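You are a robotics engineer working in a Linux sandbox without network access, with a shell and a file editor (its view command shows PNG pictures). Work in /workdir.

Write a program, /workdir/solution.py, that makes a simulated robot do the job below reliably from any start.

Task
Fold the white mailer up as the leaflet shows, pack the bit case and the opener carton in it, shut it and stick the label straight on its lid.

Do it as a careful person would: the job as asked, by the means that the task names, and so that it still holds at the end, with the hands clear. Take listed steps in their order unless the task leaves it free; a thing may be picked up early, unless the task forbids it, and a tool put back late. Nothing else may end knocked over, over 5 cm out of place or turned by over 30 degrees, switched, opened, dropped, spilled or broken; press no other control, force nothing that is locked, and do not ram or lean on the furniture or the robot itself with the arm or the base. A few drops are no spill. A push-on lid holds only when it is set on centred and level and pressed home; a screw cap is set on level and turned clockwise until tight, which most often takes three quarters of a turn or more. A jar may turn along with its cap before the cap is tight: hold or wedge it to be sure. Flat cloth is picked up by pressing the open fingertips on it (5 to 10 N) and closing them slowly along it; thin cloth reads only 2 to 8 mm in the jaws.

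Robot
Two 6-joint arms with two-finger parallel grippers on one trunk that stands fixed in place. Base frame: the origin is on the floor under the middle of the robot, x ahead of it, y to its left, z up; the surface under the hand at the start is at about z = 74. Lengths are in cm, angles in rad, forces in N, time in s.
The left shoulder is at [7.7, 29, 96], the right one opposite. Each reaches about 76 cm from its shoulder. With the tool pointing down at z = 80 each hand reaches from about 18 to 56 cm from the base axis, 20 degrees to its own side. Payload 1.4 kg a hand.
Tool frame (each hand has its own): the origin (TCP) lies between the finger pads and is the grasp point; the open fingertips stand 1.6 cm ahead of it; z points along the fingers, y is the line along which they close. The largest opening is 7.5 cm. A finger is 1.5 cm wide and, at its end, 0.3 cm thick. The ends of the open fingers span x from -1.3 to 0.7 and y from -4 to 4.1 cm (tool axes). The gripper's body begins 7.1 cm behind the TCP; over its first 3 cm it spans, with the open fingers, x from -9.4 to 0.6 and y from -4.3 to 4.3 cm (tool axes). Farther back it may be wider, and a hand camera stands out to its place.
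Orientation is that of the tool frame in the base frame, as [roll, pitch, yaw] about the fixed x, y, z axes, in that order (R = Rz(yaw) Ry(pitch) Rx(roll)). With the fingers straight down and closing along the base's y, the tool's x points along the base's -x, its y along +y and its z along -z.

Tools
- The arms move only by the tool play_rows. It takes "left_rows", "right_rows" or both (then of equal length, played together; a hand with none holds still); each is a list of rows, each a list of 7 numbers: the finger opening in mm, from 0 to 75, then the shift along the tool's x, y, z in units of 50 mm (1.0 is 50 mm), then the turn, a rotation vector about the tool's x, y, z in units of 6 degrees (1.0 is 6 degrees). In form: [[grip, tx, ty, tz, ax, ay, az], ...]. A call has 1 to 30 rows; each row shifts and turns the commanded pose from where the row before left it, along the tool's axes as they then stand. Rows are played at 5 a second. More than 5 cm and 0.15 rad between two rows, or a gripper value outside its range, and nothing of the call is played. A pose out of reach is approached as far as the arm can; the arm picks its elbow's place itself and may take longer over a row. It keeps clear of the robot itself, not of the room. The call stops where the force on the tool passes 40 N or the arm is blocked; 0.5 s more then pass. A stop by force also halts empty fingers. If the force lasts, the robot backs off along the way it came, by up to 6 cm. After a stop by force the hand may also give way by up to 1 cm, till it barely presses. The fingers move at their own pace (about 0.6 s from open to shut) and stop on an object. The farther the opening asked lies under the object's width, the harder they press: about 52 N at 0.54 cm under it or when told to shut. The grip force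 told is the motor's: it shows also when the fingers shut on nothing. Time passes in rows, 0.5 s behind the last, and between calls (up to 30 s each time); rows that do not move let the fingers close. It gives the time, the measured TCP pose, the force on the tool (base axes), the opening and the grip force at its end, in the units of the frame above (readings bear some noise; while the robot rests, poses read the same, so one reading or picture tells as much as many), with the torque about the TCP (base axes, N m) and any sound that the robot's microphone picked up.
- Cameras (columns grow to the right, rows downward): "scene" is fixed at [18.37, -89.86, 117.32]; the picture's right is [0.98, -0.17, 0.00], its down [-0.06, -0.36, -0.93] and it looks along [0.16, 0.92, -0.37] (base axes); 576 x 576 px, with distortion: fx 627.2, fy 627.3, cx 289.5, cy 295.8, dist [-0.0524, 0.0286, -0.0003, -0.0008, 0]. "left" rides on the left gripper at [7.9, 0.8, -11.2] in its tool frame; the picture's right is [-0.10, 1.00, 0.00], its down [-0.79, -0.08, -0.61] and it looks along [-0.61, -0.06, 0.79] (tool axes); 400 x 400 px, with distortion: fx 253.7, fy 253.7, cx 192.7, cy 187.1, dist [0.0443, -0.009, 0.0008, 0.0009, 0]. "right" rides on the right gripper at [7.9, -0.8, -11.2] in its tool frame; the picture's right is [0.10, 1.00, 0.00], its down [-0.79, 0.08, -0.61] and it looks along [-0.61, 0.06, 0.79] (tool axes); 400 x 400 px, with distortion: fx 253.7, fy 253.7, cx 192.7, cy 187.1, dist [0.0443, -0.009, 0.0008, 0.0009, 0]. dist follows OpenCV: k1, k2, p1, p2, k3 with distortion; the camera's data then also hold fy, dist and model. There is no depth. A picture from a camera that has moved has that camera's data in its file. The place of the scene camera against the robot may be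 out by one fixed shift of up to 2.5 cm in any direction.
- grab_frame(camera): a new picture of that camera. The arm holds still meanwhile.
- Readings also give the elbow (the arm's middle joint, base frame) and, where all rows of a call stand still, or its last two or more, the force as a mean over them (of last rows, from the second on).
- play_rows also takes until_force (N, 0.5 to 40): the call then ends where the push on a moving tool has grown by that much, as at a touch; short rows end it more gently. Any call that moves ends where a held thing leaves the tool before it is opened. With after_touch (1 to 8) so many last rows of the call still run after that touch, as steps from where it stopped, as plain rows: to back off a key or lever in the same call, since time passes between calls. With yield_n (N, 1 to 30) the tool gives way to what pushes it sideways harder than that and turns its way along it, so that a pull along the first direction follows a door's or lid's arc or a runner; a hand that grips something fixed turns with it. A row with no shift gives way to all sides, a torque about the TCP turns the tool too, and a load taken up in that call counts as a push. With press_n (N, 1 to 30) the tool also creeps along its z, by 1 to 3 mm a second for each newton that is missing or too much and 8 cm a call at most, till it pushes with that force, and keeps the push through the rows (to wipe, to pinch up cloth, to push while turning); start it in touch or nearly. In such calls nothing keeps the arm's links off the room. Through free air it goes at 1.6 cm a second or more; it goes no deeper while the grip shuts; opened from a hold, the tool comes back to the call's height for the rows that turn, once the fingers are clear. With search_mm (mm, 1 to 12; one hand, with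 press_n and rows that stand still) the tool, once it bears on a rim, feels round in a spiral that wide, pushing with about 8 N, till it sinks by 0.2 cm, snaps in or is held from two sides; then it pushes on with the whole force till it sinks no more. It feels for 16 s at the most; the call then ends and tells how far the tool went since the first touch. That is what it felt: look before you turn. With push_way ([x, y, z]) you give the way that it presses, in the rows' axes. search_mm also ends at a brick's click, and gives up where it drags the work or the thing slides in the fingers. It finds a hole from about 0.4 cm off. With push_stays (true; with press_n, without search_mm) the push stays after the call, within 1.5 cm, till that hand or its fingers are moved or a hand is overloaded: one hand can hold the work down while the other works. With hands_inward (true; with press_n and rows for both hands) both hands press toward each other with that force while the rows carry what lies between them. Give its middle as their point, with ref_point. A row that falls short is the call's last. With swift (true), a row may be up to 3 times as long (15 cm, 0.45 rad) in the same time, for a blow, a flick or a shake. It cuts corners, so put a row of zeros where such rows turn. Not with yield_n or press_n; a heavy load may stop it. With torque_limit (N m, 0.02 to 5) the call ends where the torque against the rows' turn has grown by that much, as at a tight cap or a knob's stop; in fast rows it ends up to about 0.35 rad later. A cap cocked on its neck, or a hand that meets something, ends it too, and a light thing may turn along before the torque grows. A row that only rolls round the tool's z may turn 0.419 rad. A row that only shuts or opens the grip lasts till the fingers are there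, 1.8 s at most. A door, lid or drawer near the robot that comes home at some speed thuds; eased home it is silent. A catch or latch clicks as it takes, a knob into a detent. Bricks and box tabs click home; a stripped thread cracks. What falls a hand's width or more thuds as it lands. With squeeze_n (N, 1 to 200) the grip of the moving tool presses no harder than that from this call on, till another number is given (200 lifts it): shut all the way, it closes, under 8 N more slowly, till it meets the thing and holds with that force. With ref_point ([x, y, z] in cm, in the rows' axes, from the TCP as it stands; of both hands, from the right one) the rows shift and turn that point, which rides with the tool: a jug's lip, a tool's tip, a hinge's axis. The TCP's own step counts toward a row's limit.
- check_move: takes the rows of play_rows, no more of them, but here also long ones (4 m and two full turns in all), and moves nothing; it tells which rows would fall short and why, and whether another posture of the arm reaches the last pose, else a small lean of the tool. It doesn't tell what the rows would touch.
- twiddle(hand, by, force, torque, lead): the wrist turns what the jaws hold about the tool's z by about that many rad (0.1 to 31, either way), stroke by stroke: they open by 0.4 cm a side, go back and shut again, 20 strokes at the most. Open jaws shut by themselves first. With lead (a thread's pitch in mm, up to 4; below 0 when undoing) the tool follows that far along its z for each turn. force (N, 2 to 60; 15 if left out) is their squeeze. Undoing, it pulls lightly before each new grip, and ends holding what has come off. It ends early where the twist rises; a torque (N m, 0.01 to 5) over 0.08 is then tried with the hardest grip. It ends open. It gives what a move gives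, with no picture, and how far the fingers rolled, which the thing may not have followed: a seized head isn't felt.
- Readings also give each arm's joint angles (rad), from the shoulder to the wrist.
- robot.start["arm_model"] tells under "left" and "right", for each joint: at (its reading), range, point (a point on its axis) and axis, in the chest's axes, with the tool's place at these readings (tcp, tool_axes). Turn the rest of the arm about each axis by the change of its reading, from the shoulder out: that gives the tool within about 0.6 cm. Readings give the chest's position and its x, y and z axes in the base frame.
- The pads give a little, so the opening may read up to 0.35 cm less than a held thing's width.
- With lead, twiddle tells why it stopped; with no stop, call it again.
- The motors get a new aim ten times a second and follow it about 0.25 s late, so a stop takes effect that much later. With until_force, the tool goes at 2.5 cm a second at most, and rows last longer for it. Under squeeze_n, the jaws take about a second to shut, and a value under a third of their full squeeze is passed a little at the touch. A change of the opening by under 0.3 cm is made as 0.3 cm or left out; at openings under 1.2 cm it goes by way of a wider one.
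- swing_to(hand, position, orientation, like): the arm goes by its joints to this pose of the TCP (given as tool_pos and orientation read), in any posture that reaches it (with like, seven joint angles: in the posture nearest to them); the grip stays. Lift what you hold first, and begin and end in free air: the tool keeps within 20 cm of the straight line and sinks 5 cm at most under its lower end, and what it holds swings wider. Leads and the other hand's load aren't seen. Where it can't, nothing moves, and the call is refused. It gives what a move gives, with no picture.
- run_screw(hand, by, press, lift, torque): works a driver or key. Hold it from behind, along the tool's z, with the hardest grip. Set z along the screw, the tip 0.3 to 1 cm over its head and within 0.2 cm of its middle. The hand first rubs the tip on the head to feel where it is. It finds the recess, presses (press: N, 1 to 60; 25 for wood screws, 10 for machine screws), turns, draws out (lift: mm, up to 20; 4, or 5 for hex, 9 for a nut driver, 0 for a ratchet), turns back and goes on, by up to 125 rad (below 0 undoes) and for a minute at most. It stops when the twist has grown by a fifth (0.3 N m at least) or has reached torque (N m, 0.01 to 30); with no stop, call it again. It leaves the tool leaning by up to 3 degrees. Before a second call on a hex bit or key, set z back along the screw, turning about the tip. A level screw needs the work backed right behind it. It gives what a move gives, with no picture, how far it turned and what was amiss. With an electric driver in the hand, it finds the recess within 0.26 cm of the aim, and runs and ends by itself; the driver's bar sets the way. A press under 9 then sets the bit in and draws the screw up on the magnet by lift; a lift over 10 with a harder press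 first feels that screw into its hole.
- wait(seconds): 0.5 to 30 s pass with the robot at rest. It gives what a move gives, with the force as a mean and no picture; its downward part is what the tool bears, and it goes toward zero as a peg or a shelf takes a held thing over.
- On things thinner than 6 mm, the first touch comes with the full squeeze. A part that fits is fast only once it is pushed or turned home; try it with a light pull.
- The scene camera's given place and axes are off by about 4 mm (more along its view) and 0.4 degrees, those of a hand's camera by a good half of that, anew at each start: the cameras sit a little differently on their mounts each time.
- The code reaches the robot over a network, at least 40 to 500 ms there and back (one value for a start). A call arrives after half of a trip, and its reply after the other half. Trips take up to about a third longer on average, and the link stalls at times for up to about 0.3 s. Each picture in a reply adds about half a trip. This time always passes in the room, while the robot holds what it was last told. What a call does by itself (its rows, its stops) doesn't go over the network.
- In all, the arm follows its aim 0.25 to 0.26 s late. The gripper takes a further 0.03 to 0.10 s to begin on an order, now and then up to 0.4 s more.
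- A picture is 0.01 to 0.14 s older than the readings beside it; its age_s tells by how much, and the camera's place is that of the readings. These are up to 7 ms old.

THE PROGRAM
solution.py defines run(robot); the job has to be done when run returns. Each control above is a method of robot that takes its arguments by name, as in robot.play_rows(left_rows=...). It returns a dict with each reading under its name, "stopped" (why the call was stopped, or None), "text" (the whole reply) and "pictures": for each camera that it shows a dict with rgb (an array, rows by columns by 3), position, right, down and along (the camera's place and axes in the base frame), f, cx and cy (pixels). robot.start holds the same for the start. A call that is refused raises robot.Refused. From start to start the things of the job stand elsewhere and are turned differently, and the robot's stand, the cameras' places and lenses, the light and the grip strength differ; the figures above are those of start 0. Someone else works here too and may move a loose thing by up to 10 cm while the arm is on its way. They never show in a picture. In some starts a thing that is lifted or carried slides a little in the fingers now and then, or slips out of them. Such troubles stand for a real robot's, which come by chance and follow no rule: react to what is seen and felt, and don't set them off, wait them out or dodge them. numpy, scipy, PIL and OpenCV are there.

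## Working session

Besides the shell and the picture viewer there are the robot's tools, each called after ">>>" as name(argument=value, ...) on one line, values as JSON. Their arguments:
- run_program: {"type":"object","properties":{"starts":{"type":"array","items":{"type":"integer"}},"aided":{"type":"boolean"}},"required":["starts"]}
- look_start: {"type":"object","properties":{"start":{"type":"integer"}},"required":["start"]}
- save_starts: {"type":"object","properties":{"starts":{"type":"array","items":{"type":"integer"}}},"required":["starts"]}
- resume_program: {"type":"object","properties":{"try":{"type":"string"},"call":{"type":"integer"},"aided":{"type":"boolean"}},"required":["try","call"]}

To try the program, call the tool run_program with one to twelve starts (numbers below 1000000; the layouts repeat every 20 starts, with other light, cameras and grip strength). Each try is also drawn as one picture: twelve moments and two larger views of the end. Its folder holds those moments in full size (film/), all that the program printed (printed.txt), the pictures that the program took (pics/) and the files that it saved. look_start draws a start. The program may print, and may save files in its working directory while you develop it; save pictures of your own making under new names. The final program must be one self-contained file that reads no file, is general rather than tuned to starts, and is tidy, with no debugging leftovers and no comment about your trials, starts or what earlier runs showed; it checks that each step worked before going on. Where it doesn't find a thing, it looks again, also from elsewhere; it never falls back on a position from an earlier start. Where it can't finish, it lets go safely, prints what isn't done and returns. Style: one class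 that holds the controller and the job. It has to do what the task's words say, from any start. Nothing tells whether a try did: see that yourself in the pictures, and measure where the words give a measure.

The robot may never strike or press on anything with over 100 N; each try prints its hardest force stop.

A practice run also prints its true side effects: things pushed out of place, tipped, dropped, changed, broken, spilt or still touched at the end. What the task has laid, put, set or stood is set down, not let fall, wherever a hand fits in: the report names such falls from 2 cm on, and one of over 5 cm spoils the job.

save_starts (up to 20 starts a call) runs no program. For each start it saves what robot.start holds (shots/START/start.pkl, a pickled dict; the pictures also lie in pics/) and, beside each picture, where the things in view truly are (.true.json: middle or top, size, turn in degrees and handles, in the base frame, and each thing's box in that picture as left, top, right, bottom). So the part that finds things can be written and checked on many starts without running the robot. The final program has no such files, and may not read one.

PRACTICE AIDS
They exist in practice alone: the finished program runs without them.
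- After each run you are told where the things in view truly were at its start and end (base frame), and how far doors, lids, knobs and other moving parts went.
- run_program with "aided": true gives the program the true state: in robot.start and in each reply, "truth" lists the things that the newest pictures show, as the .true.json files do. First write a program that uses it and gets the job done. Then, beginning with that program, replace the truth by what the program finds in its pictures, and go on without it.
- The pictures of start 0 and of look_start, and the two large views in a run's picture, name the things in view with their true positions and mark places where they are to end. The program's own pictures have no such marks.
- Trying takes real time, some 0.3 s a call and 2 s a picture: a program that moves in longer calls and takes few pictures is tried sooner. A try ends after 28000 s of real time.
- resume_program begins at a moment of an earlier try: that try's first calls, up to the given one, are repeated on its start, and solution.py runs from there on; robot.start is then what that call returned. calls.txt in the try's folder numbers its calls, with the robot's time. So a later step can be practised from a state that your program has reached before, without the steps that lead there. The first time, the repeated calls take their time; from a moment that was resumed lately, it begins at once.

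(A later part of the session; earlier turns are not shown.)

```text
truly, at the start (base frame, cm): white mailer middle [38.8, 7.4, 74.1], turned -66.0 degrees; bit case middle [44.0, 38.1, 74.9], turned -105.0 degrees; white mailer inside top [39.2, 7.6, 74.3], turned -66.0 degrees; opener carton middle [55.4, 41.9, 74.9], turned 43.0 degrees; label middle [48.9, -24.9, 81.5], turned -109.0 degrees; white mailer front wall middle [31.1, 3.9, 74.1], turned to 0.0 degrees (shut 90.0, open 0.0); white mailer right front ear middle [35.9, -6.4, 74.1], turned to -0.0 degrees (shut 90.0, open 0.0); white mailer right outer wall middle [44.0, -4.0, 74.1], turned to -0.0 degrees (shut 90.0, open 0.0); white mailer left wall top middle [32.3, 22.0, 74.1], turned to 0.0 degrees (shut 90.0, open 0.0); white mailer left inner wall middle [30.9, 25.1, 74.1], turned to 0.0 degrees (shut 90.0, open 0.0); white mailer left outer wall middle [33.7, 18.8, 74.1], turned to -0.0 degrees (shut 90.0, open 0.0); white mailer left front ear middle [26.5, 14.3, 74.1], turned to -0.0 degrees (shut 90.0, open 0.0); white mailer right wall top middle [45.4, -7.2, 74.1], turned to 0.0 degrees (shut 90.0, open 0.0); white mailer left back ear middle [41.8, 21.2, 74.1], turned to 0.0 degrees (shut 90.0, open 0.0); white mailer right inner wall middle [46.8, -10.3, 74.1], turned to 0.0 degrees (shut 90.0, open 0.0); white mailer left lid wing middle [50.0, 24.0, 74.1], turned to 0.0 degrees (shut 90.0, open 0.0)
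truly, at the end (base frame, cm): white mailer middle [40.2, 10.3, 74.1], turned -81.0 degrees; label middle [40.4, 8.6, 80.6], turned -82.0 degrees; white mailer right wall top middle [41.6, 1.4, 80.5], turned to 80.3 degrees (shut 90.0, open 0.0); white mailer left wall top middle [38.8, 19.2, 80.5], turned to 77.1 degrees (shut 90.0, open 0.0); white mailer right outer wall middle [41.7, 1.1, 77.3], turned to 89.7 degrees (shut 90.0, open 0.0); white mailer right lid wing middle [41.5, 2.1, 78.1], turned to 87.9 degrees (shut 90.0, open 0.0); white mailer right inner wall middle [41.6, 1.7, 77.5], turned to 100.0 degrees (shut 90.0, open 0.0); white mailer left outer wall middle [38.8, 19.5, 77.3], turned to 89.7 degrees (shut 90.0, open 0.0); white mailer left inner wall middle [38.9, 18.8, 77.5], turned to 102.1 degrees (shut 90.0, open 0.0); label feeder middle [53.0, -26.3, 77.7], turned -109.0 degrees; white mailer lid middle [40.3, 10.3, 80.4], turned to 88.8 degrees (shut 90.0, open 0.0); white mailer tuck flap middle [35.2, 9.5, 77.6], turned to 90.8 degrees (shut 90.0, open 0.0); white mailer front wall middle [34.9, 9.5, 77.3], turned to 89.1 degrees (shut 90.0, open 0.0); white mailer back wall middle [45.5, 11.1, 77.3], turned to 91.2 degrees (shut 90.0, open 0.0)
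truly, parts that move: white mailer front wall turns from 90 (shut) to 0 (open) degrees: 0 at the start, -0.1 to 157.6 on the way, 89.1 at the end; white mailer right front ear turns from 90 (shut) to 0 (open) degrees: -0 at the start, -66.9 to 150.3 on the way, 89.5 at the end; white mailer right outer wall turns from 90 (shut) to 0 (open) degrees: -0 at the start, -0 to 90.4 on the way, 89.7 at the end; white mailer left wall top turns from 90 (shut) to 0 (open) degrees: 0 at the start, 0 to 80.3 on the way, 77.1 at the end; white mailer left inner wall turns from 90 (shut) to 0 (open) degrees: 0 at the start, 0 to 118.8 on the way, 102.1 at the end; white mailer left outer wall turns from 90 (shut) to 0 (open) degrees: -0 at the start, -0 to 90.4 on the way, 89.7 at the end; white mailer left front ear turns from 90 (shut) to 0 (open) degrees: -0 at the start, -66.9 to 146.2 on the way, 89.5 at the end; white mailer right wall top turns from 90 (shut) to 0 (open) degrees: 0 at the start, 0 to 89.6 on the way, 80.3 at the end
Trying to fold the wings: the opener carton has slid under a wing.
Trying to shut the lid: the lid does not shut.
Trying to shut the lid: the lid does not shut.
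Trying to shut the lid: the lid does not shut.
Trying to shut the lid: the lid does not shut.

start 233: the program ran to its end; ended at 763 s after 499 calls; force stops 1, the hardest at 41 N; side effects: none; picture: runs/141_start233/film.png
truly, at the start (base frame, cm): white mailer middle [29.1, -16.5, 74.1], turned -91.0 degrees; bit case middle [28.8, 18.5, 74.9], turned -10.0 degrees; white mailer inside top [29.5, -16.5, 74.3], turned -91.0 degrees; opener carton middle [45.7, 14.4, 74.9], turned 13.0 degrees; label middle [41.2, -51.6, 81.5], turned -70.0 degrees; white mailer left inner wall middle [29.3, 2.9, 74.1], turned to 0.0 degrees (shut 90.0, open 0.0); white mailer left wall top middle [29.3, -0.5, 74.1], turned to 0.0 degrees (shut 90.0, open 0.0); white mailer left outer wall middle [29.2, -4.0, 74.1], turned to -0.0 degrees (shut 90.0, open 0.0); white mailer left front ear middle [20.8, -5.0, 74.1], turned to -0.0 degrees (shut 90.0, open 0.0); white mailer right outer wall middle [28.9, -29.0, 74.1], turned to -0.0 degrees (shut 90.0, open 0.0); white mailer left back ear middle [37.6, -5.2, 74.1], turned to 0.0 degrees (shut 90.0, open 0.0); white mailer right wall top middle [28.9, -32.5, 74.1], turned to 0.0 degrees (shut 90.0, open 0.0); white mailer right back ear middle [37.3, -28.0, 74.1], turned to 0.0 degrees (shut 90.0, open 0.0); white mailer right front ear middle [20.5, -27.8, 74.1], turned to -0.0 degrees (shut 90.0, open 0.0); white mailer right inner wall middle [28.8, -35.9, 74.1], turned to 0.0 degrees (shut 90.0, open 0.0); white mailer back wall middle [37.6, -16.6, 74.1], turned to -0.0 degrees (shut 90.0, open 0.0)
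truly, at the end (base frame, cm): white mailer middle [38.7, 10.4, 74.1], turned -80.0 degrees; label middle [39.4, 9.1, 80.4], turned -80.0 degrees; white mailer left wall top middle [37.1, 19.2, 80.5], turned to 79.0 degrees (shut 90.0, open 0.0); white mailer right wall top middle [40.3, 1.5, 80.5], turned to 79.7 degrees (shut 90.0, open 0.0); white mailer left outer wall middle [37.1, 19.6, 77.3], turned to 89.7 degrees (shut 90.0, open 0.0); white mailer right outer wall middle [40.4, 1.2, 77.3], turned to 89.6 degrees (shut 90.0, open 0.0); white mailer left inner wall middle [37.2, 18.9, 77.5], turned to 100.3 degrees (shut 90.0, open 0.0); white mailer right inner wall middle [40.3, 1.9, 77.5], turned to 99.5 degrees (shut 90.0, open 0.0); white mailer right lid wing middle [40.3, 2.5, 77.9], turned to 94.1 degrees (shut 90.0, open 0.0); white mailer lid middle [38.8, 10.4, 80.2], turned to 91.4 degrees (shut 90.0, open 0.0); white mailer tuck flap middle [33.7, 9.4, 77.2], turned to 88.1 degrees (shut 90.0, open 0.0); white mailer front wall middle [33.4, 9.4, 77.3], turned to 89.2 degrees (shut 90.0, open 0.0); white mailer back wall middle [44.0, 11.3, 77.3], turned to 91.1 degrees (shut 90.0, open 0.0); white mailer leaflet middle [70.8, -7.2, 87.3], turned -85.0 degrees; label feeder middle [45.2, -50.1, 77.7], turned -70.0 degrees
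truly, parts that move: white mailer left inner wall turns from 90 (shut) to 0 (open) degrees: 0 at the start, 0 to 119.8 on the way, 100.3 at the end; white mailer left wall top turns from 90 (shut) to 0 (open) degrees: 0 at the start, -0.2 to 81 on the way, 79 at the end; white mailer left outer wall turns from 90 (shut) to 0 (open) degrees: -0 at the start, -0 to 90.4 on the way, 89.7 at the end; white mailer left front ear turns from 90 (shut) to 0 (open) degrees: -0 at the start, -61.9 to 140.4 on the way, 89.5 at the end; white mailer right outer wall turns from 90 (shut) to 0 (open) degrees: -0 at the start, -0 to 90.4 on the way, 89.6 at the end; white mailer left back ear turns from 90 (shut) to 0 (open) degrees: 0 at the start, -75.3 to 149.6 on the way, 89.5 at the end; white mailer right wall top turns from 90 (shut) to 0 (open) degrees: 0 at the start, 0 to 89.5 on the way, 79.7 at the end; white mailer right back ear turns from 90 (shut) to 0 (open) degrees: 0 at the start, -75.3 to 152.5 on the way, 89.5 at the end

start 234: the program ran to its end; ended at 795 s after 527 calls; force stops 0; side effects: none; picture: runs/141_start234/film.png
truly, at the start (base frame, cm): white mailer middle [27.5, -1.0, 74.1], turned -116.0 degrees; bit case middle [28.3, 39.4, 74.9], turned 137.0 degrees; white mailer inside top [27.8, -1.2, 74.3], turned -116.0 degrees; opener carton middle [44.0, 27.6, 74.9], turned 78.0 degrees; label middle [41.6, -29.0, 81.5], turned -100.0 degrees; white mailer back wall middle [35.2, -4.7, 74.1], turned to -0.0 degrees (shut 90.0, open 0.0); white mailer front wall middle [19.8, 2.7, 74.1], turned to 0.0 degrees (shut 90.0, open 0.0); white mailer right outer wall middle [22.0, -12.2, 74.1], turned to -0.0 degrees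 (shut 90.0, open 0.0); white mailer right back ear middle [30.1, -14.9, 74.1], turned to 0.0 degrees (shut 90.0, open 0.0); white mailer right wall top middle [20.5, -15.4, 74.1], turned to 0.0 degrees (shut 90.0, open 0.0); white mailer left outer wall middle [32.9, 10.3, 74.1], turned to -0.0 degrees (shut 90.0, open 0.0); white mailer left back ear middle [40.0, 5.6, 74.1], turned to 0.0 degrees (shut 90.0, open 0.0); white mailer lid middle [42.7, -8.4, 74.1], turned to -0.0 degrees (shut 90.0, open 0.0); white mailer left front ear middle [24.9, 12.9, 74.1], turned to -0.0 degrees (shut 90.0, open 0.0); white mailer right inner wall middle [19.0, -18.4, 74.1], turned to 0.0 degrees (shut 90.0, open 0.0); white mailer right lid wing middle [38.1, -17.9, 74.1], turned to 0.0 degrees (shut 90.0, open 0.0)
truly, at the end (base frame, cm): white mailer middle [39.1, 10.4, 74.1], turned -79.0 degrees; label middle [39.3, 8.4, 80.4], turned -79.0 degrees; white mailer right wall top middle [40.7, 1.6, 80.5], turned to 79.8 degrees (shut 90.0, open 0.0); white mailer left wall top middle [37.4, 19.3, 80.5], turned to 79.2 degrees (shut 90.0, open 0.0); white mailer right outer wall middle [40.8, 1.2, 77.3], turned to 89.6 degrees (shut 90.0, open 0.0); white mailer left outer wall middle [37.3, 19.6, 77.3], turned to 89.6 degrees (shut 90.0, open 0.0); white mailer right inner wall middle [40.6, 1.9, 77.5], turned to 99.4 degrees (shut 90.0, open 0.0); white mailer right front ear middle [37.7, 1.0, 77.2], turned to 89.5 degrees (shut 90.0, open 0.0); white mailer left inner wall middle [37.5, 18.9, 77.5], turned to 100.0 degrees (shut 90.0, open 0.0); white mailer left lid wing middle [38.0, 18.2, 77.9], turned to 98.4 degrees (shut 90.0, open 0.0); label feeder middle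 [45.8, -29.7, 77.7], turned -100.0 degrees; white mailer lid middle [39.4, 10.5, 80.2], turned to 93.8 degrees (shut 90.0, open 0.0); white mailer tuck flap middle [34.1, 9.5, 77.2], turned to 85.5 degrees (shut 90.0, open 0.0); white mailer front wall middle [33.7, 9.4, 77.3], turned to 88.3 degrees (shut 90.0, open 0.0); white mailer back wall middle [44.4, 11.4, 77.3], turned to 88.7 degrees (shut 90.0, open 0.0); white mailer leaflet middle [70.6, -7.9, 87.3], turned -99.0 degrees
truly, parts that move: white mailer back wall turns from 90 (shut) to 0 (open) degrees: -0 at the start, -0 to 162.1 on the way, 88.7 at the end; white mailer front wall turns from 90 (shut) to 0 (open) degrees: 0 at the start, 0 to 158.9 on the way, 88.3 at the end; white mailer right outer wall turns from 90 (shut) to 0 (open) degrees: -0 at the start, -0 to 90.4 on the way, 89.6 at the end; white mailer right back ear turns from 90 (shut) to 0 (open) degrees: 0 at the start, -76 to 148.2 on the way, 89.5 at the end; white mailer right wall top turns from 90 (shut) to 0 (open) degrees: 0 at the start, 0 to 89.3 on the way, 79.8 at the end; white mailer left outer wall turns from 90 (shut) to 0 (open) degrees: -0 at the start, -0 to 90.4 on the way, 89.6 at the end; white mailer left back ear turns from 90 (shut) to 0 (open) degrees: 0 at the start, -76 to 142.8 on the way, 89.5 at the end; white mailer lid turns from 90 (shut) to 0 (open) degrees: -0 at the start, -54 to 93.9 on the way, 93.8 at the end

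start 235: the program ran to its end; ended at 847 s after 493 calls; force stops 0; side effects: none; picture: runs/141_start235/film.png
truly, at the start (base frame, cm): white mailer middle [42.8, -1.0, 74.1], turned -81.0 degrees; bit case middle [43.3, 35.4, 74.9], turned -88.0 degrees; white mailer inside top [43.2, -0.9, 74.3], turned -81.0 degrees; opener carton middle [55.3, 29.2, 74.9], turned 121.0 degrees; label middle [47.6, -40.4, 81.5], turned -59.0 degrees; white mailer left inner wall middle [39.9, 18.2, 74.1], turned to 0.0 degrees (shut 90.0, open 0.0); white mailer left wall top middle [40.4, 14.9, 74.1], turned to 0.0 degrees (shut 90.0, open 0.0); white mailer right front ear middle [36.2, -13.4, 74.1], turned to -0.0 degrees (shut 90.0, open 0.0); white mailer front wall middle [34.4, -2.2, 74.1], turned to 0.0 degrees (shut 90.0, open 0.0); white mailer left outer wall middle [41.0, 11.4, 74.1], turned to -0.0 degrees (shut 90.0, open 0.0); white mailer left front ear middle [32.8, 9.1, 74.1], turned to -0.0 degrees (shut 90.0, open 0.0); white mailer right outer wall middle [44.7, -13.3, 74.1], turned to -0.0 degrees (shut 90.0, open 0.0); white mailer right wall top middle [45.2, -16.8, 74.1], turned to 0.0 degrees (shut 90.0, open 0.0); white mailer left back ear middle [49.4, 11.5, 74.1], turned to 0.0 degrees (shut 90.0, open 0.0); white mailer right inner wall middle [45.7, -20.2, 74.1], turned to 0.0 degrees (shut 90.0, open 0.0); white mailer right back ear middle [52.8, -11.0, 74.1], turned to 0.0 degrees (shut 90.0, open 0.0)
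truly, at the end (base frame, cm): white mailer middle [38.3, 9.7, 74.1], turned -77.0 degrees; label middle [38.9, 8.1, 80.4], turned -78.0 degrees; white mailer right wall top middle [40.3, 0.9, 80.5], turned to 80.1 degrees (shut 90.0, open 0.0); white mailer left wall top middle [36.3, 18.5, 80.5], turned to 77.9 degrees (shut 90.0, open 0.0); white mailer right outer wall middle [40.4, 0.6, 77.3], turned to 89.6 degrees (shut 90.0, open 0.0); white mailer right inner wall middle [40.2, 1.2, 77.5], turned to 99.1 degrees (shut 90.0, open 0.0); white mailer left outer wall middle [36.2, 18.8, 77.3], turned to 89.7 degrees (shut 90.0, open 0.0); white mailer right lid wing middle [40.2, 1.9, 77.9], turned to 93.9 degrees (shut 90.0, open 0.0); white mailer left inner wall middle [36.4, 18.1, 77.5], turned to 101.3 degrees (shut 90.0, open 0.0); white mailer left lid wing middle [36.7, 17.4, 77.9], turned to 98.2 degrees (shut 90.0, open 0.0); white mailer lid middle [38.3, 9.7, 80.2], turned to 91.3 degrees (shut 90.0, open 0.0); white mailer tuck flap middle [33.3, 8.5, 77.2], turned to 88.3 degrees (shut 90.0, open 0.0); white mailer front wall middle [33.0, 8.5, 77.3], turned to 89.1 degrees (shut 90.0, open 0.0); white mailer back wall middle [43.5, 10.9, 77.3], turned to 91.2 degrees (shut 90.0, open 0.0); label feeder middle [51.3, -38.2, 77.7], turned -59.0 degrees; white mailer leaflet middle [82.1, -11.1, 87.3], turned -97.0 degrees
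truly, parts that move: white mailer left inner wall turns from 90 (shut) to 0 (open) degrees: 0 at the start, 0 to 119.2 on the way, 101.3 at the end; white mailer left wall top turns from 90 (shut) to 0 (open) degrees: 0 at the start, 0 to 80.5 on the way, 77.9 at the end; white mailer right front ear turns from 90 (shut) to 0 (open) degrees: -0 at the start, -72.3 to 144.8 on the way, 89.5 at the end; white mailer front wall turns from 90 (shut) to 0 (open) degrees: 0 at the start, -0.1 to 159.3 on the way, 89.1 at the end; white mailer left outer wall turns from 90 (shut) to 0 (open) degrees: -0 at the start, -0 to 90.4 on the way, 89.7 at the end; white mailer left front ear turns from 90 (shut) to 0 (open) degrees: -0 at the start, -72.3 to 144.5 on the way, 89.5 at the end; white mailer right outer wall turns from 90 (shut) to 0 (open) degrees: -0 at the start, -0.1 to 90.4 on the way, 89.6 at the end; white mailer right wall top turns from 90 (shut) to 0 (open) degrees: 0 at the start, 0 to 88.3 on the way, 80.1 at the end
```

```bash
cd /workdir && ls runs/141_start224 runs/141_start232 && ls runs/141_start224/pics | tail -30 && grep -n "has moved" -B45 -A40 solution.py | sed -n 1,200p
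```

```text
runs/141_start224:
calls.txt
film
film.png
pics
printed.txt
solution.py

runs/141_start232:
calls.txt
film
film.png
pics
printed.txt
solution.py
443_left.json
443_left.png
444_right.json
444_right.png
445_scene.json
445_scene.png
448_left.json
448_left.png
450_left.json
450_left.png
452_left.json
452_left.png
457_left.json
457_left.png
458_right.json
458_right.png
459_scene.json
459_scene.png
461_left.json
461_left.png
462_right.json
462_right.png
463_scene.json
463_scene.png
466_left.json
466_left.png
468_left.json
468_left.png
470_left.json
470_left.png
1181-        for hand in HANDS:
1182-            self.aims[hand] = way_to_base(ORIGIN, self.tip(hand, ORIGIN))
1183-
1184-    def overlook(self, hand, point, distance):
1185-        """The way, in the base frame, from which the hand's camera best looks down on the point."""
1186-        def way(yaw, pitch):
1187-            axes = tool(yaw, pitch)
1188-            return point - axes @ (3.5 - 0.3 * distance, 0, distance), axes
1189-
1190-        def merit(choice):
1191-            return self.slack(hand, [way(*choice)], ORIGIN) - abs(choice[1] + 15) / 400 - abs(choice[0]) / 3000
1192-
1193-        return way(*max(itertools.product(range(-60, 61, 20), range(-15, 46, 10)), key=merit))
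1194-
1195-    def find(self, hand, name, near=None):
1196-        """Look for a thing on the hand's side of the table, and again from close above till it is seen whole."""
1197-        height = LABEL_HEIGHT if name == 'label' else 0
1198-        places = [vec(x, SIDE[hand] * y, height) for x, y in ((42, 34), (34, 24), (52, 26), (48, 44), (32, 42))]
1199-        for place in ([] if near is None else [vec(*near[:2], height)]) + places:
1200-            distance = 12 if near is not None and (place[:2] == near[:2]).all() else 22 - height
1201-            for aside in (0, 0, 0, -4, 4):
1202-                self.fly(hand, self.overlook(hand, place + (0, aside, 0), distance), grip=75, frame=ORIGIN)
1203-                seen = spot(self.shoot_past_fingers(hand) if height else self.shoot(hand), name, height)
1204-                if not seen or seen[1] > 9 or SIDE[hand] * seen[0][1] < 0:
1205-                    break
1206-                if seen[1] < 1 and np.linalg.norm(seen[0][:2] - place[:2]) < 4 and distance == 12:
1207-                    return seen[0]
1208-                place, distance = vec(*seen[0][:2], height), 12
1209-        self.expect(False, f'the {name} was not found')
1210-    # ------------------------------------------------------------ making room
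1211-
1212-    def item_grasp(self, item, target):
1213-        """Tool axes, in the item's frame, and the target frame that leave the left arm most room to move."""
1214-        choices = []
1215-        for end, target_end, pitch in itertools.product((0, 180), (0, 180), (15, 30, 0, -12, 42)):
1216-            axes, there = tool(end, pitch), target + vec(0, 0, target_end)
1217-            room = min(self.slack(LEFT, [(z * EZ, axes) for z in (0.6, 9)], frame) for frame in (item, there))
1218-            choices.append((room - abs(pitch - 15) / 500, axes, there))
1219-        return max(choices, key=lambda choice: choice[0])[1:]
1220-
1221-    def pick(self, name, target):
1222-        """Grip the item and lift it a little. Returns the tool axes, and the target frame for that grip."""
1223-        def check():
1224-            seen = spot(self.shoot(LEFT), name)
1225-            self.expect(seen and seen[1] < 2.4 and (np.abs(wrap(seen[0] - item, 180)) < (1.2, 1.2, 10)).all(),
1226:                        f'the {name} has moved')
1227-
1228-        item = self.items[name] = self.find(LEFT, name, self.items.get(name))
1229-        axes, there = self.item_grasp(item, target)
1230-        self.fly(LEFT, (7 * EZ, axes), (3.2 * EZ, axes), grip=75, frame=item)
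1231-        check()
1232-        self.go(LEFT, (0.7 * EZ, axes), step=0.3, frame=item, until_force=15)
1233-        check()
1234-        self.grip_item(name)
1235-        self.carried = name, axes, self.tip(LEFT)[0][2]
1236-        self.carry([(3.7 * EZ, axes)], item)
1237-        return axes, there
1238-
1239-    def grip_item(self, name):
1240-        self.pinch(LEFT, f'the {name}', *SIZES[name][1] + vec(-0.5, 0.3), squeeze_n=ITEMS[name])
1241-
1242-    def carry(self, ways, frame, step=2.5):
1243-        """Move the held item; if it slips out, note where that was."""
1244-        name = self.carried[0]
1245-        self.go(LEFT, *ways, step=step, frame=frame, loaded=True)
1246-        if not self.holds(LEFT, *SIZES[name][1] + vec(-0.5, 0.3)):
1247-            self.items[name], self.carried = self.tip(LEFT, ORIGIN)[0] * (1, 1, 0), None
1248-            self.expect(False, f'the {name} slipped from the fingers')
1249-
1250-    def set_down(self, frame, level):
1251-        """See where the item that hangs over the frame sits in the fingers, and lower it till it is in place."""
1252-        name, axes, overhang = self.carried
1253-        point, shot = self.tip(LEFT, frame)[0], self.shoot(LEFT)
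1254-        seen, aim = spot(shot, name, point[2] - overhang), frame
1255-        if seen and seen[1] < 1.4:
1256-            middle = shot['eye'][:2] + (seen[0][:2] - shot['eye'][:2]) * SIZES[name][0] / seen[2]
1257-            aim = frame + vec(*to_base(frame, point)[:2] - middle, wrap(frame[2] - seen[0][2], 180))
1258-        self.carry([(z * EZ, axes) for z in (point[2], level + 3.7)], aim, step=1)
1259-        with contextlib.suppress(RuntimeError):
1260-            self.go(LEFT, ((level + min(overhang, 0.6) - 0.1) * EZ, axes), step=0.3, frame=aim,
1261-                    loaded=True, until_force=15)
1262-        self.set_grip(10 * self.opening(LEFT) + 10, LEFT, squeeze_n=200)
1263-        self.items[name], self.carried = frame, None
1264-        self.go(LEFT, (10 * EZ, axes), free=True, frame=aim)
1265-
1266-    def clear_table(self):
```

View /workdir/runs/141_start224/film.png

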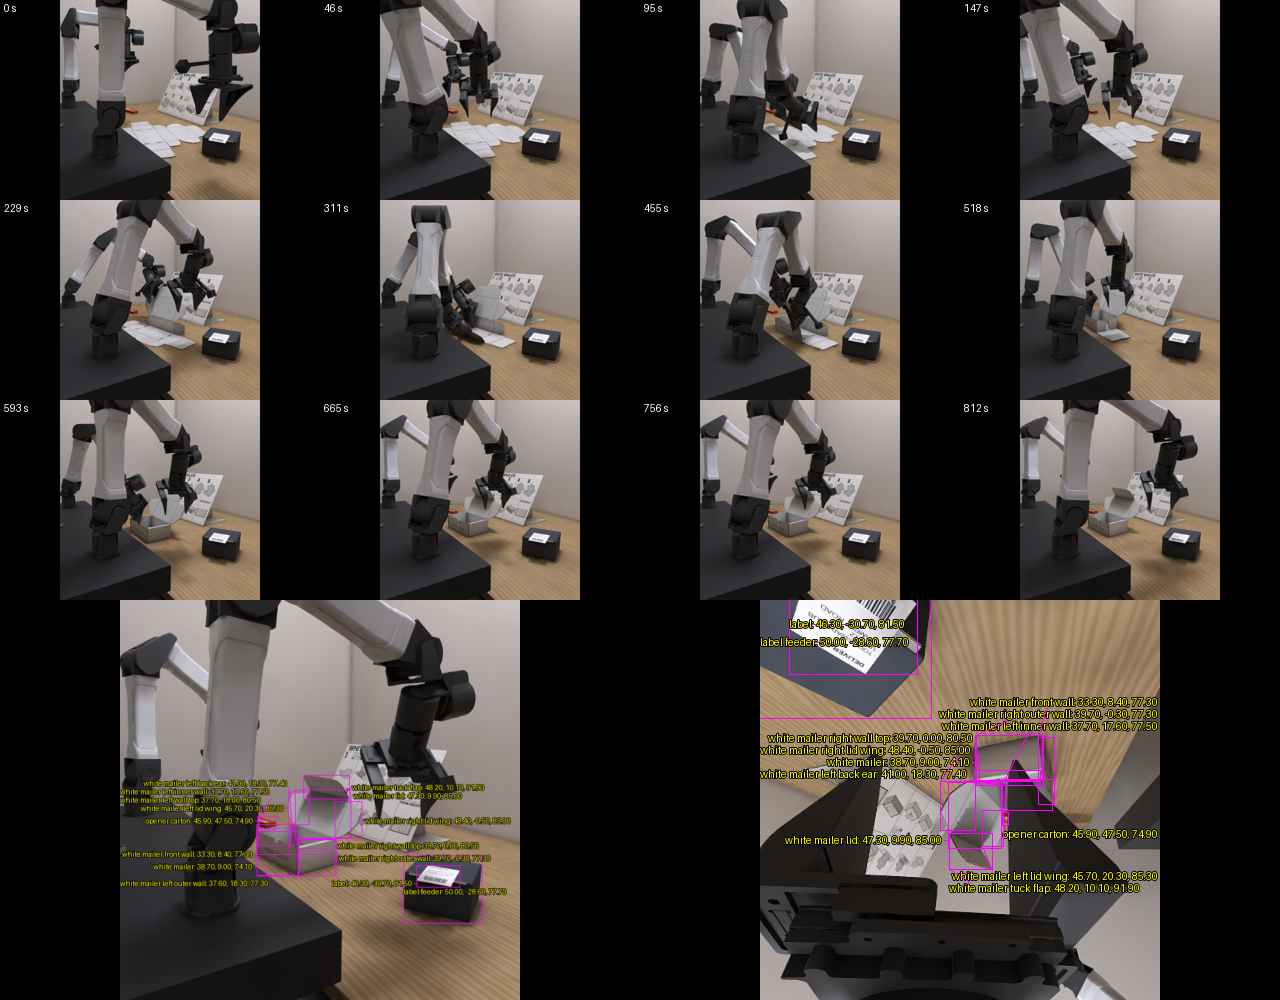

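View /workdir/runs/141_start232/film.png

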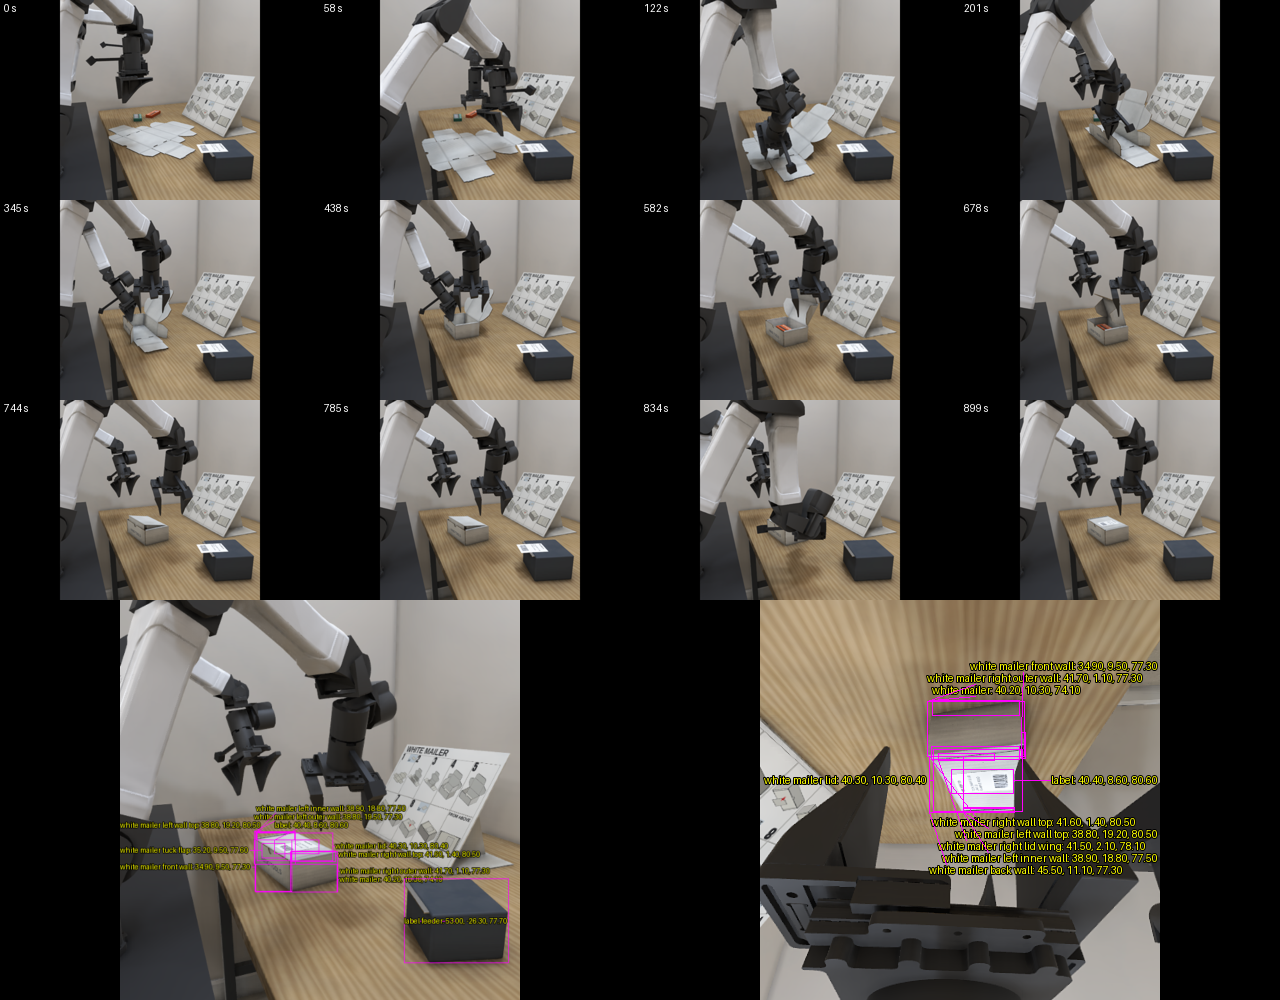

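```bash
cd /workdir && sed -n 398,542p solution.py && python3 - <<'E'
import cv2, numpy as np
ims=[cv2.resize(cv2.imread(f'runs/141_start224/pics/{n}_left.png'),None,fx=1.2,fy=1.2) for n in (466,468,470)]
cv2.imwrite('tmp/p224.png',np.hstack(ims))
E
tail -30 runs/141_start224/calls.txt | cut -c1-200; cat dev/dbg.py | head -60; ls src
```

```text
VIEW_CENTRE = vec(40, 0, 0)
ORANGE = -0.27


def project(shot, points):
    local = (points - shot['eye']) @ shot['axes']
    depth = np.maximum(local[..., 2], 1e-3)
    x, y = np.clip(local[..., 0] / depth, -2, 2), np.clip(local[..., 1] / depth, -2, 2)
    k1, k2, p1, p2, k3 = shot['dist']
    r2 = x * x + y * y
    radial = 1 + r2 * (k1 + r2 * (k2 + r2 * k3))
    return np.stack([shot['f'] * (x * radial + 2 * p1 * x * y + p2 * (r2 + 2 * x * x)) + shot['cx'],
                     shot['fy'] * (y * radial + 2 * p2 * x * y + p1 * (r2 + 2 * y * y)) + shot['cy']], -1)


def top_view(shot, image, xs, ys, height):
    """The image laid on a level plane; rows follow xs and columns ys. Unseen places are 0."""
    points = np.stack([*np.meshgrid(xs, ys, indexing='ij'), np.full((len(xs), len(ys)), TABLE + height)], -1)
    pixels = project(shot, points).astype(np.float32)
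    return cv2.remap(image.astype(np.float32), pixels[..., 0], pixels[..., 1], cv2.INTER_LINEAR)


def sample(image, pixels):
    return map_coordinates(image, [pixels[..., 1], pixels[..., 0]], order=1, cval=np.nan)


def shades(rgb):
    """Blueness, greenness and brightness, all logarithmic. Card is bluer than the table's wood."""
    smooth = cv2.GaussianBlur(rgb.astype(np.float32), (0, 0), 0.7) + 2
    return np.log(smooth[..., 2] / smooth[..., 0]), np.log(smooth[..., 1] / smooth[..., 0]), np.log(smooth.mean(2))


def wood_hue(shot, hue):
    """The hue of the table top, or None if too little of the table is in view."""
    xs, ys = np.arange(25, 60, 0.5), np.arange(-45, 45, 0.5)
    lit = top_view(shot, shot['light'], xs, ys, 0) > np.log(45)
    hues = top_view(shot, hue, xs, ys, 0)[lit]
    if len(hues) < 1000:
        return None
    return float(np.median(hues[hues < np.percentile(hues, 10) + 0.2]))


def card_votes(shot):
    """+1 where the picture shows card, -1 where it shows wood."""
    wood = (np.abs(shot['hue']) < 0.2) & (shot['light'] > -0.9)
    return ((shot['hue'] > 0.28) & (shot['light'] > -0.15)).astype(np.float32) - wood


def match_blank(shots, guess, span, turn):
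    """The frame near the guess in which the flat blank best covers the card seen, and the cm² that agree."""
    cell, half = 0.4, 32
    offsets = np.arange(-half - span, half + span, cell)
    votes = sum(top_view(shot, card_votes(shot), guess[0] + offsets, guess[1] + offsets, CARD) for shot in shots)
    best = (-np.inf, None)
    for yaw in guess[2] + np.arange(-turn, turn + 1, 2.0):
        blank = np.zeros((round(2 * half / cell),) * 2, np.uint8)
        for *_, outline in PANELS.values():
            corners = (outline @ rot_z(yaw)[:2, :2].T + half) / cell
            cv2.fillPoly(blank, [np.round(corners[:, ::-1] * 8).astype(np.int32)], 1, shift=3)
        template = 2 * blank.astype(np.float32) - cv2.dilate(blank, np.ones((11, 11), np.uint8))
        scores = cv2.matchTemplate(np.clip(votes, -1, 1), template, cv2.TM_CCORR) * cell ** 2
        row, column = np.unravel_index(scores.argmax(), scores.shape)
        if scores[row, column] > best[0]:
            best = scores[row, column], vec(guess[0] + row * cell - span, guess[1] + column * cell - span, yaw)
    return best[1], best[0]


def seen_from(shot, point, axes):
    """The shot as it would be if the plane through the point, with these axes, were the table at VIEW_CENTRE."""
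    return dict(shot, eye=(shot['eye'] - point) @ axes + VIEW_CENTRE + TABLE * EZ, axes=axes.T @ shot['axes'])


def disc(size):
    return cv2.getStructuringElement(cv2.MORPH_ELLIPSE, (size, size))


def patches(shot, mask, height, trim, bridge):
    """Frame, length and width of each patch that the mask makes on a level plane.

    Spurs under `trim` mm are cut off, and pieces less than `bridge` mm apart count as one.
    """
    xs, ys = np.arange(16, 72, 0.1), np.arange(-62, 62, 0.1)
    image = (top_view(shot, mask, xs, ys, height) > 0.5).astype(np.uint8)
    image = cv2.morphologyEx(image, cv2.MORPH_CLOSE, disc(9))
    cv2.fillPoly(image, cv2.findContours(image, cv2.RETR_EXTERNAL, cv2.CHAIN_APPROX_SIMPLE)[0], 1)
    image = cv2.morphologyEx(image, cv2.MORPH_OPEN, disc(trim))
    groups = cv2.connectedComponents(cv2.dilate(image, np.ones((bridge, bridge), np.uint8)))[1] * image
    found = []
    for group in np.flatnonzero(np.bincount(groups.ravel())[1:] > 500) + 1:
        (column, row), (wide, high), angle = cv2.minAreaRect(cv2.findNonZero((groups == group).astype(np.uint8)))
        frame = vec(xs[0] + row / 10, ys[0] + column / 10, wrap(90 * (wide > high) - angle, 180))
        found.append((frame, vec(max(wide, high), min(wide, high)) / 10 + 0.1))
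    return found


def block(shot, frame, outline, level, thickness):
    """Frame, length and width of the block that shows this outline on its middle plane.

    The outline is made by the top edges that face away from the camera and the bottom edges that face it.
    """
    eye = to_frame(frame, shot['eye'])
    edges = np.outer((1, -1), outline / 2) - eye[:2]
    edges *= (eye[2] - level - thickness * (edges * [[1], [-1]] > 0)) / (eye[2] - level - thickness / 2)
    return vec(*to_base(frame, (*eye[:2] + edges.mean(0), 0))[:2], frame[2]), edges[0] - edges[1]


def past_glare(shot, frame, seen, length, height):
    """Frame, length and width of a block with the end put back that glare has washed out, if any."""
    missing = length - seen[0]
    beyond = list(itertools.product(seen[0] / 2 + missing * vec(0.2, 0.5, 0.8), (-1, 0, 1), [height]))
    ends = to_base(frame, [beyond, np.multiply(beyond, (-1, 1, 1))])
    light = np.median(sample(shot['light'], project(shot, ends)), axis=1)
    if 0.7 < missing < 6 and light.min() > -0.9 and light.max() > max(0.2, light.min() + 0.2):
        middle = to_base(frame, np.sign(light[0] - light[1]) * missing / 2 * EX)
        return vec(*middle[:2], frame[2]), vec(length - 0.15 * missing, seen[1])
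    return frame, seen


def spot(shot, name, level=0):
    """The frame in which the shot shows the thing, by how much its size is off, and its length; None if unseen."""
    size = SIZES[name]
    if name == 'label':
        paper = (shot['hue'] > 0.2) & (shot['light'] > 0)
        feeder = (shot['hue'] > 0.35) & (np.abs(shot['light'] + 0.75) < 0.6)
        found = [patch for patch in patches(shot, paper, level, 31 if level else 9, 1) if not level
                 or top_view(shot, feeder, *(patch[0][:2, None] + np.arange(-7, 8)), level).mean() > 0.15]
    else:
        mask = (shot['green'] > 0.3 if name == 'bit case' else shot['green'] < ORANGE) & (shot['light'] > -1.8)
        found = [past_glare(shot, *block(shot, *patch, level, size[2]), size[0], level + size[2])
                 for patch in patches(shot, mask, level + size[2] / 2, 3, 45)]
    return min(((frame, np.abs(seen - size[:2]).max(), seen[0]) for frame, seen in found),
               key=lambda choice: choice[1], default=None)


def carton_offset(shots, box):
    """How far left of its place the opener carton lies in the box; 0 unless the shots show both its ends."""
    size, ys = SIZES['opener carton'], np.arange(-8.5, 8.5, 0.1)
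    top = np.broadcast_arrays(np.arange(-4, 4, 0.1)[:, None], ys, LEVELS['opener carton'] + size[2])
    points = to_base(box, np.stack(top, -1))
    seen = ys[np.any([(sample(shot['green'], project(shot, points)) < ORANGE).sum(0) > 8 for shot in shots], 0)]
    return (seen[0] + seen[-1]) / 2 - PACKING_PLACE[1] if len(seen) and seen[-1] - seen[0] > size[0] - 1.2 else 0


# ---------------------------------------------------------------- fitting the mailer's edges to pictures
# A state gives the box frame ('x', 'y', 'yaw') and the angle of each panel that is folded.
408 759.4 s grab_frame
409 760.1 s grab_frame
410 762.7 s play_rows
411 765.3 s play_rows
412 765.7 s grab_frame
413 771.2 s play_rows
414 771.7 s grab_frame
415 774.8 s play_rows
416 775.2 s grab_frame
417 776.6 s play_rows
418 779.0 s play_rows
419 780.2 s play_rows
420 786.1 s play_rows
421 786.5 s grab_frame
422 787.2 s grab_frame
423 787.9 s grab_frame
424 790.3 s play_rows
425 790.7 s grab_frame
426 791.6 s grab_frame
427 792.2 s grab_frame
428 794.8 s play_rows
429 797.4 s play_rows
430 797.8 s grab_frame
431 803.3 s play_rows
432 803.8 s grab_frame
433 806.8 s play_rows
434 807.3 s grab_frame
435 808.7 s play_rows
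436 811.1 s play_rows
437 812.2 s play_rows
"""development harness: logging, checkpoints, truth for look()"""
import sys,os,re,pickle,inspect,builtins,traceback,time,copy
sys.path.insert(0,'/workdir/dev')
import job
from job import *
np.set_printoptions(suppress=True,precision=1,linewidth=220)
NAME={'front':'front wall','back':'back wall','lid':'lid','tuck':'tuck flap'}
for h in HANDS: NAME.update({f'{h} {a}':f'{h} {b}' for a,b in (('front ear','front ear'),('back ear','back ear'),('wing','lid wing'),('outer','outer wall'),('top','wall top'),('inner','inner wall'))})
SHORT={k:k.replace('left ','L').replace('right ','R').replace('front ear','fe').replace('back ear','be') for k in NAME}
KEYS='prepare clear square back front left right tuck case carton wings shut peel label rub'.split()
PLUMB={'expect','look','dump','carry','find','survey','shoot_past_fingers','move','go','both','fly','press','set_grip','pinch','withdraw','play','g','<lambda>','log_call','clamp','wait','shoot','grip_item','route','<dictcomp>','<listcomp>'}
_log=open('log.txt','w')
def log(*a): builtins.print(*a,file=_log,flush=True)
class Count:
    def __init__(s,r): s._r=r; s.n=0; s.start=r.start; s.Refused=r.Refused; s.truth={}; s.fresh=set(); s.upd(r.start); s.clock=0
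    def upd(s,r):
        s.clock=r.get('clock',0) or getattr(s,'clock',0); s.fresh=set()
        for t in r.get('truth') or []: k=t['name'].replace('white mailer ',''); s.truth[k]=t; s.fresh.add(k)
    def __getattr__(s,k):
        f=getattr(s._r,k)
        def g(**kw):
            s.n+=1; r=f(**kw); s.upd(r); return r
        return g
def true_frame(T):
    m=T['white mailer']; yaw=wrap(m['yaw']+90,180); est=[(yaw,1/0.3)]
    return vec(*m['centre'][:2],yaw)
class Dbg(MailerJob):
    use_truth=True
    def __init__(s,robot):
        super().__init__(Count(robot)); s.anchor=None; s.trace=[]; s.stage=''; s.nlook=0; s.shots=[]; s.last={}
    @property
    def aided(s): return bool(s.robot.truth)
    def true_box(s):
        T=s.robot.truth; f=true_frame(T); ys=[f[2]]; w=[1.]
        for k in ('front wall','back wall','left outer wall','right outer wall'):
            if k in s.robot.fresh:
                a=T[k]['axis']; ys.append(f[2]+wrap(np.degrees(np.arctan2(a[1],a[0]))-f[2],90)); w.append(1.)
        f[2]=np.average(ys,weights=w); return f
    def mine(s,f):
        if s.anchor is None: return f
        t,m=s.anchor; return vec(*to_base(m,to_frame(t,(f[0],f[1],TABLE)))[:2],f[2]+m[2]-t[2])
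    def true_state(s):
        T=s.robot.truth; st={k:T[v]['now'] for k,v in NAME.items() if v in T}; st.update(zip(('x','y','yaw'),s.mine(s.true_box()))); return st
    def where(s):
        for f in inspect.stack(0)[1:]:
            if f.function not in PLUMB and f.function!='where': return f'{f.function}:{f.lineno}'
    def report(s):
        if not s.aided: return ''
        st=s.true_state(); b=frame_of(st); out=[f"{SHORT[k]}{'' if NAME[k] in s.robot.fresh else '?'} {st[k]:.0f}" for k in NAME if k in st and abs(st[k]-s.last.get(k,0))>1.5]
        for k in NAME:
            if k in st and abs(st[k]-s.last.get(k,0))>1.5: s.last[k]=st[k]
        d=np.r_[to_frame(s.box,(b[0],b[1],TABLE))[:2],b[2]-s.box[2]]; tilt=s.robot.truth['white mailer']['tilt']
        for k in ITEMS:
            if k in s.robot.fresh and s.anchor is not None and s.stage in('case','carton','wings','shut'):
                v=s.robot.truth[k]; p=np.r_[to_frame(b,to_base(s.anchor[1],to_frame(s.anchor[0],v['centre']))),wrap(v['yaw']+s.anchor[1][2]-s.anchor[0][2]-b[2]-90,180)]
                if abs(p[1])<6 and np.abs((p-s.last.get(k,99))*(1,1,1,.1)).max()>0.25: out.append(f'{k[0]}{p}'); s.last[k]=p
        if np.abs((d-s.last.get('box',ORIGIN))*(1,1,0.2)).max()>0.15 or tilt: out.append(f'box{d}'+(f't{tilt}' if tilt else '')); s.last['box']=d
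        return '| '+' '.join(out) if out else ''
    def log_call(s,hands,stop=None):
        r=s.reading; t=f"{s.robot.n} [{r['clock']:.0f}] {s.where()}"
1_geometry.py
2_vision.py
3_control.py
4_steps.py
```

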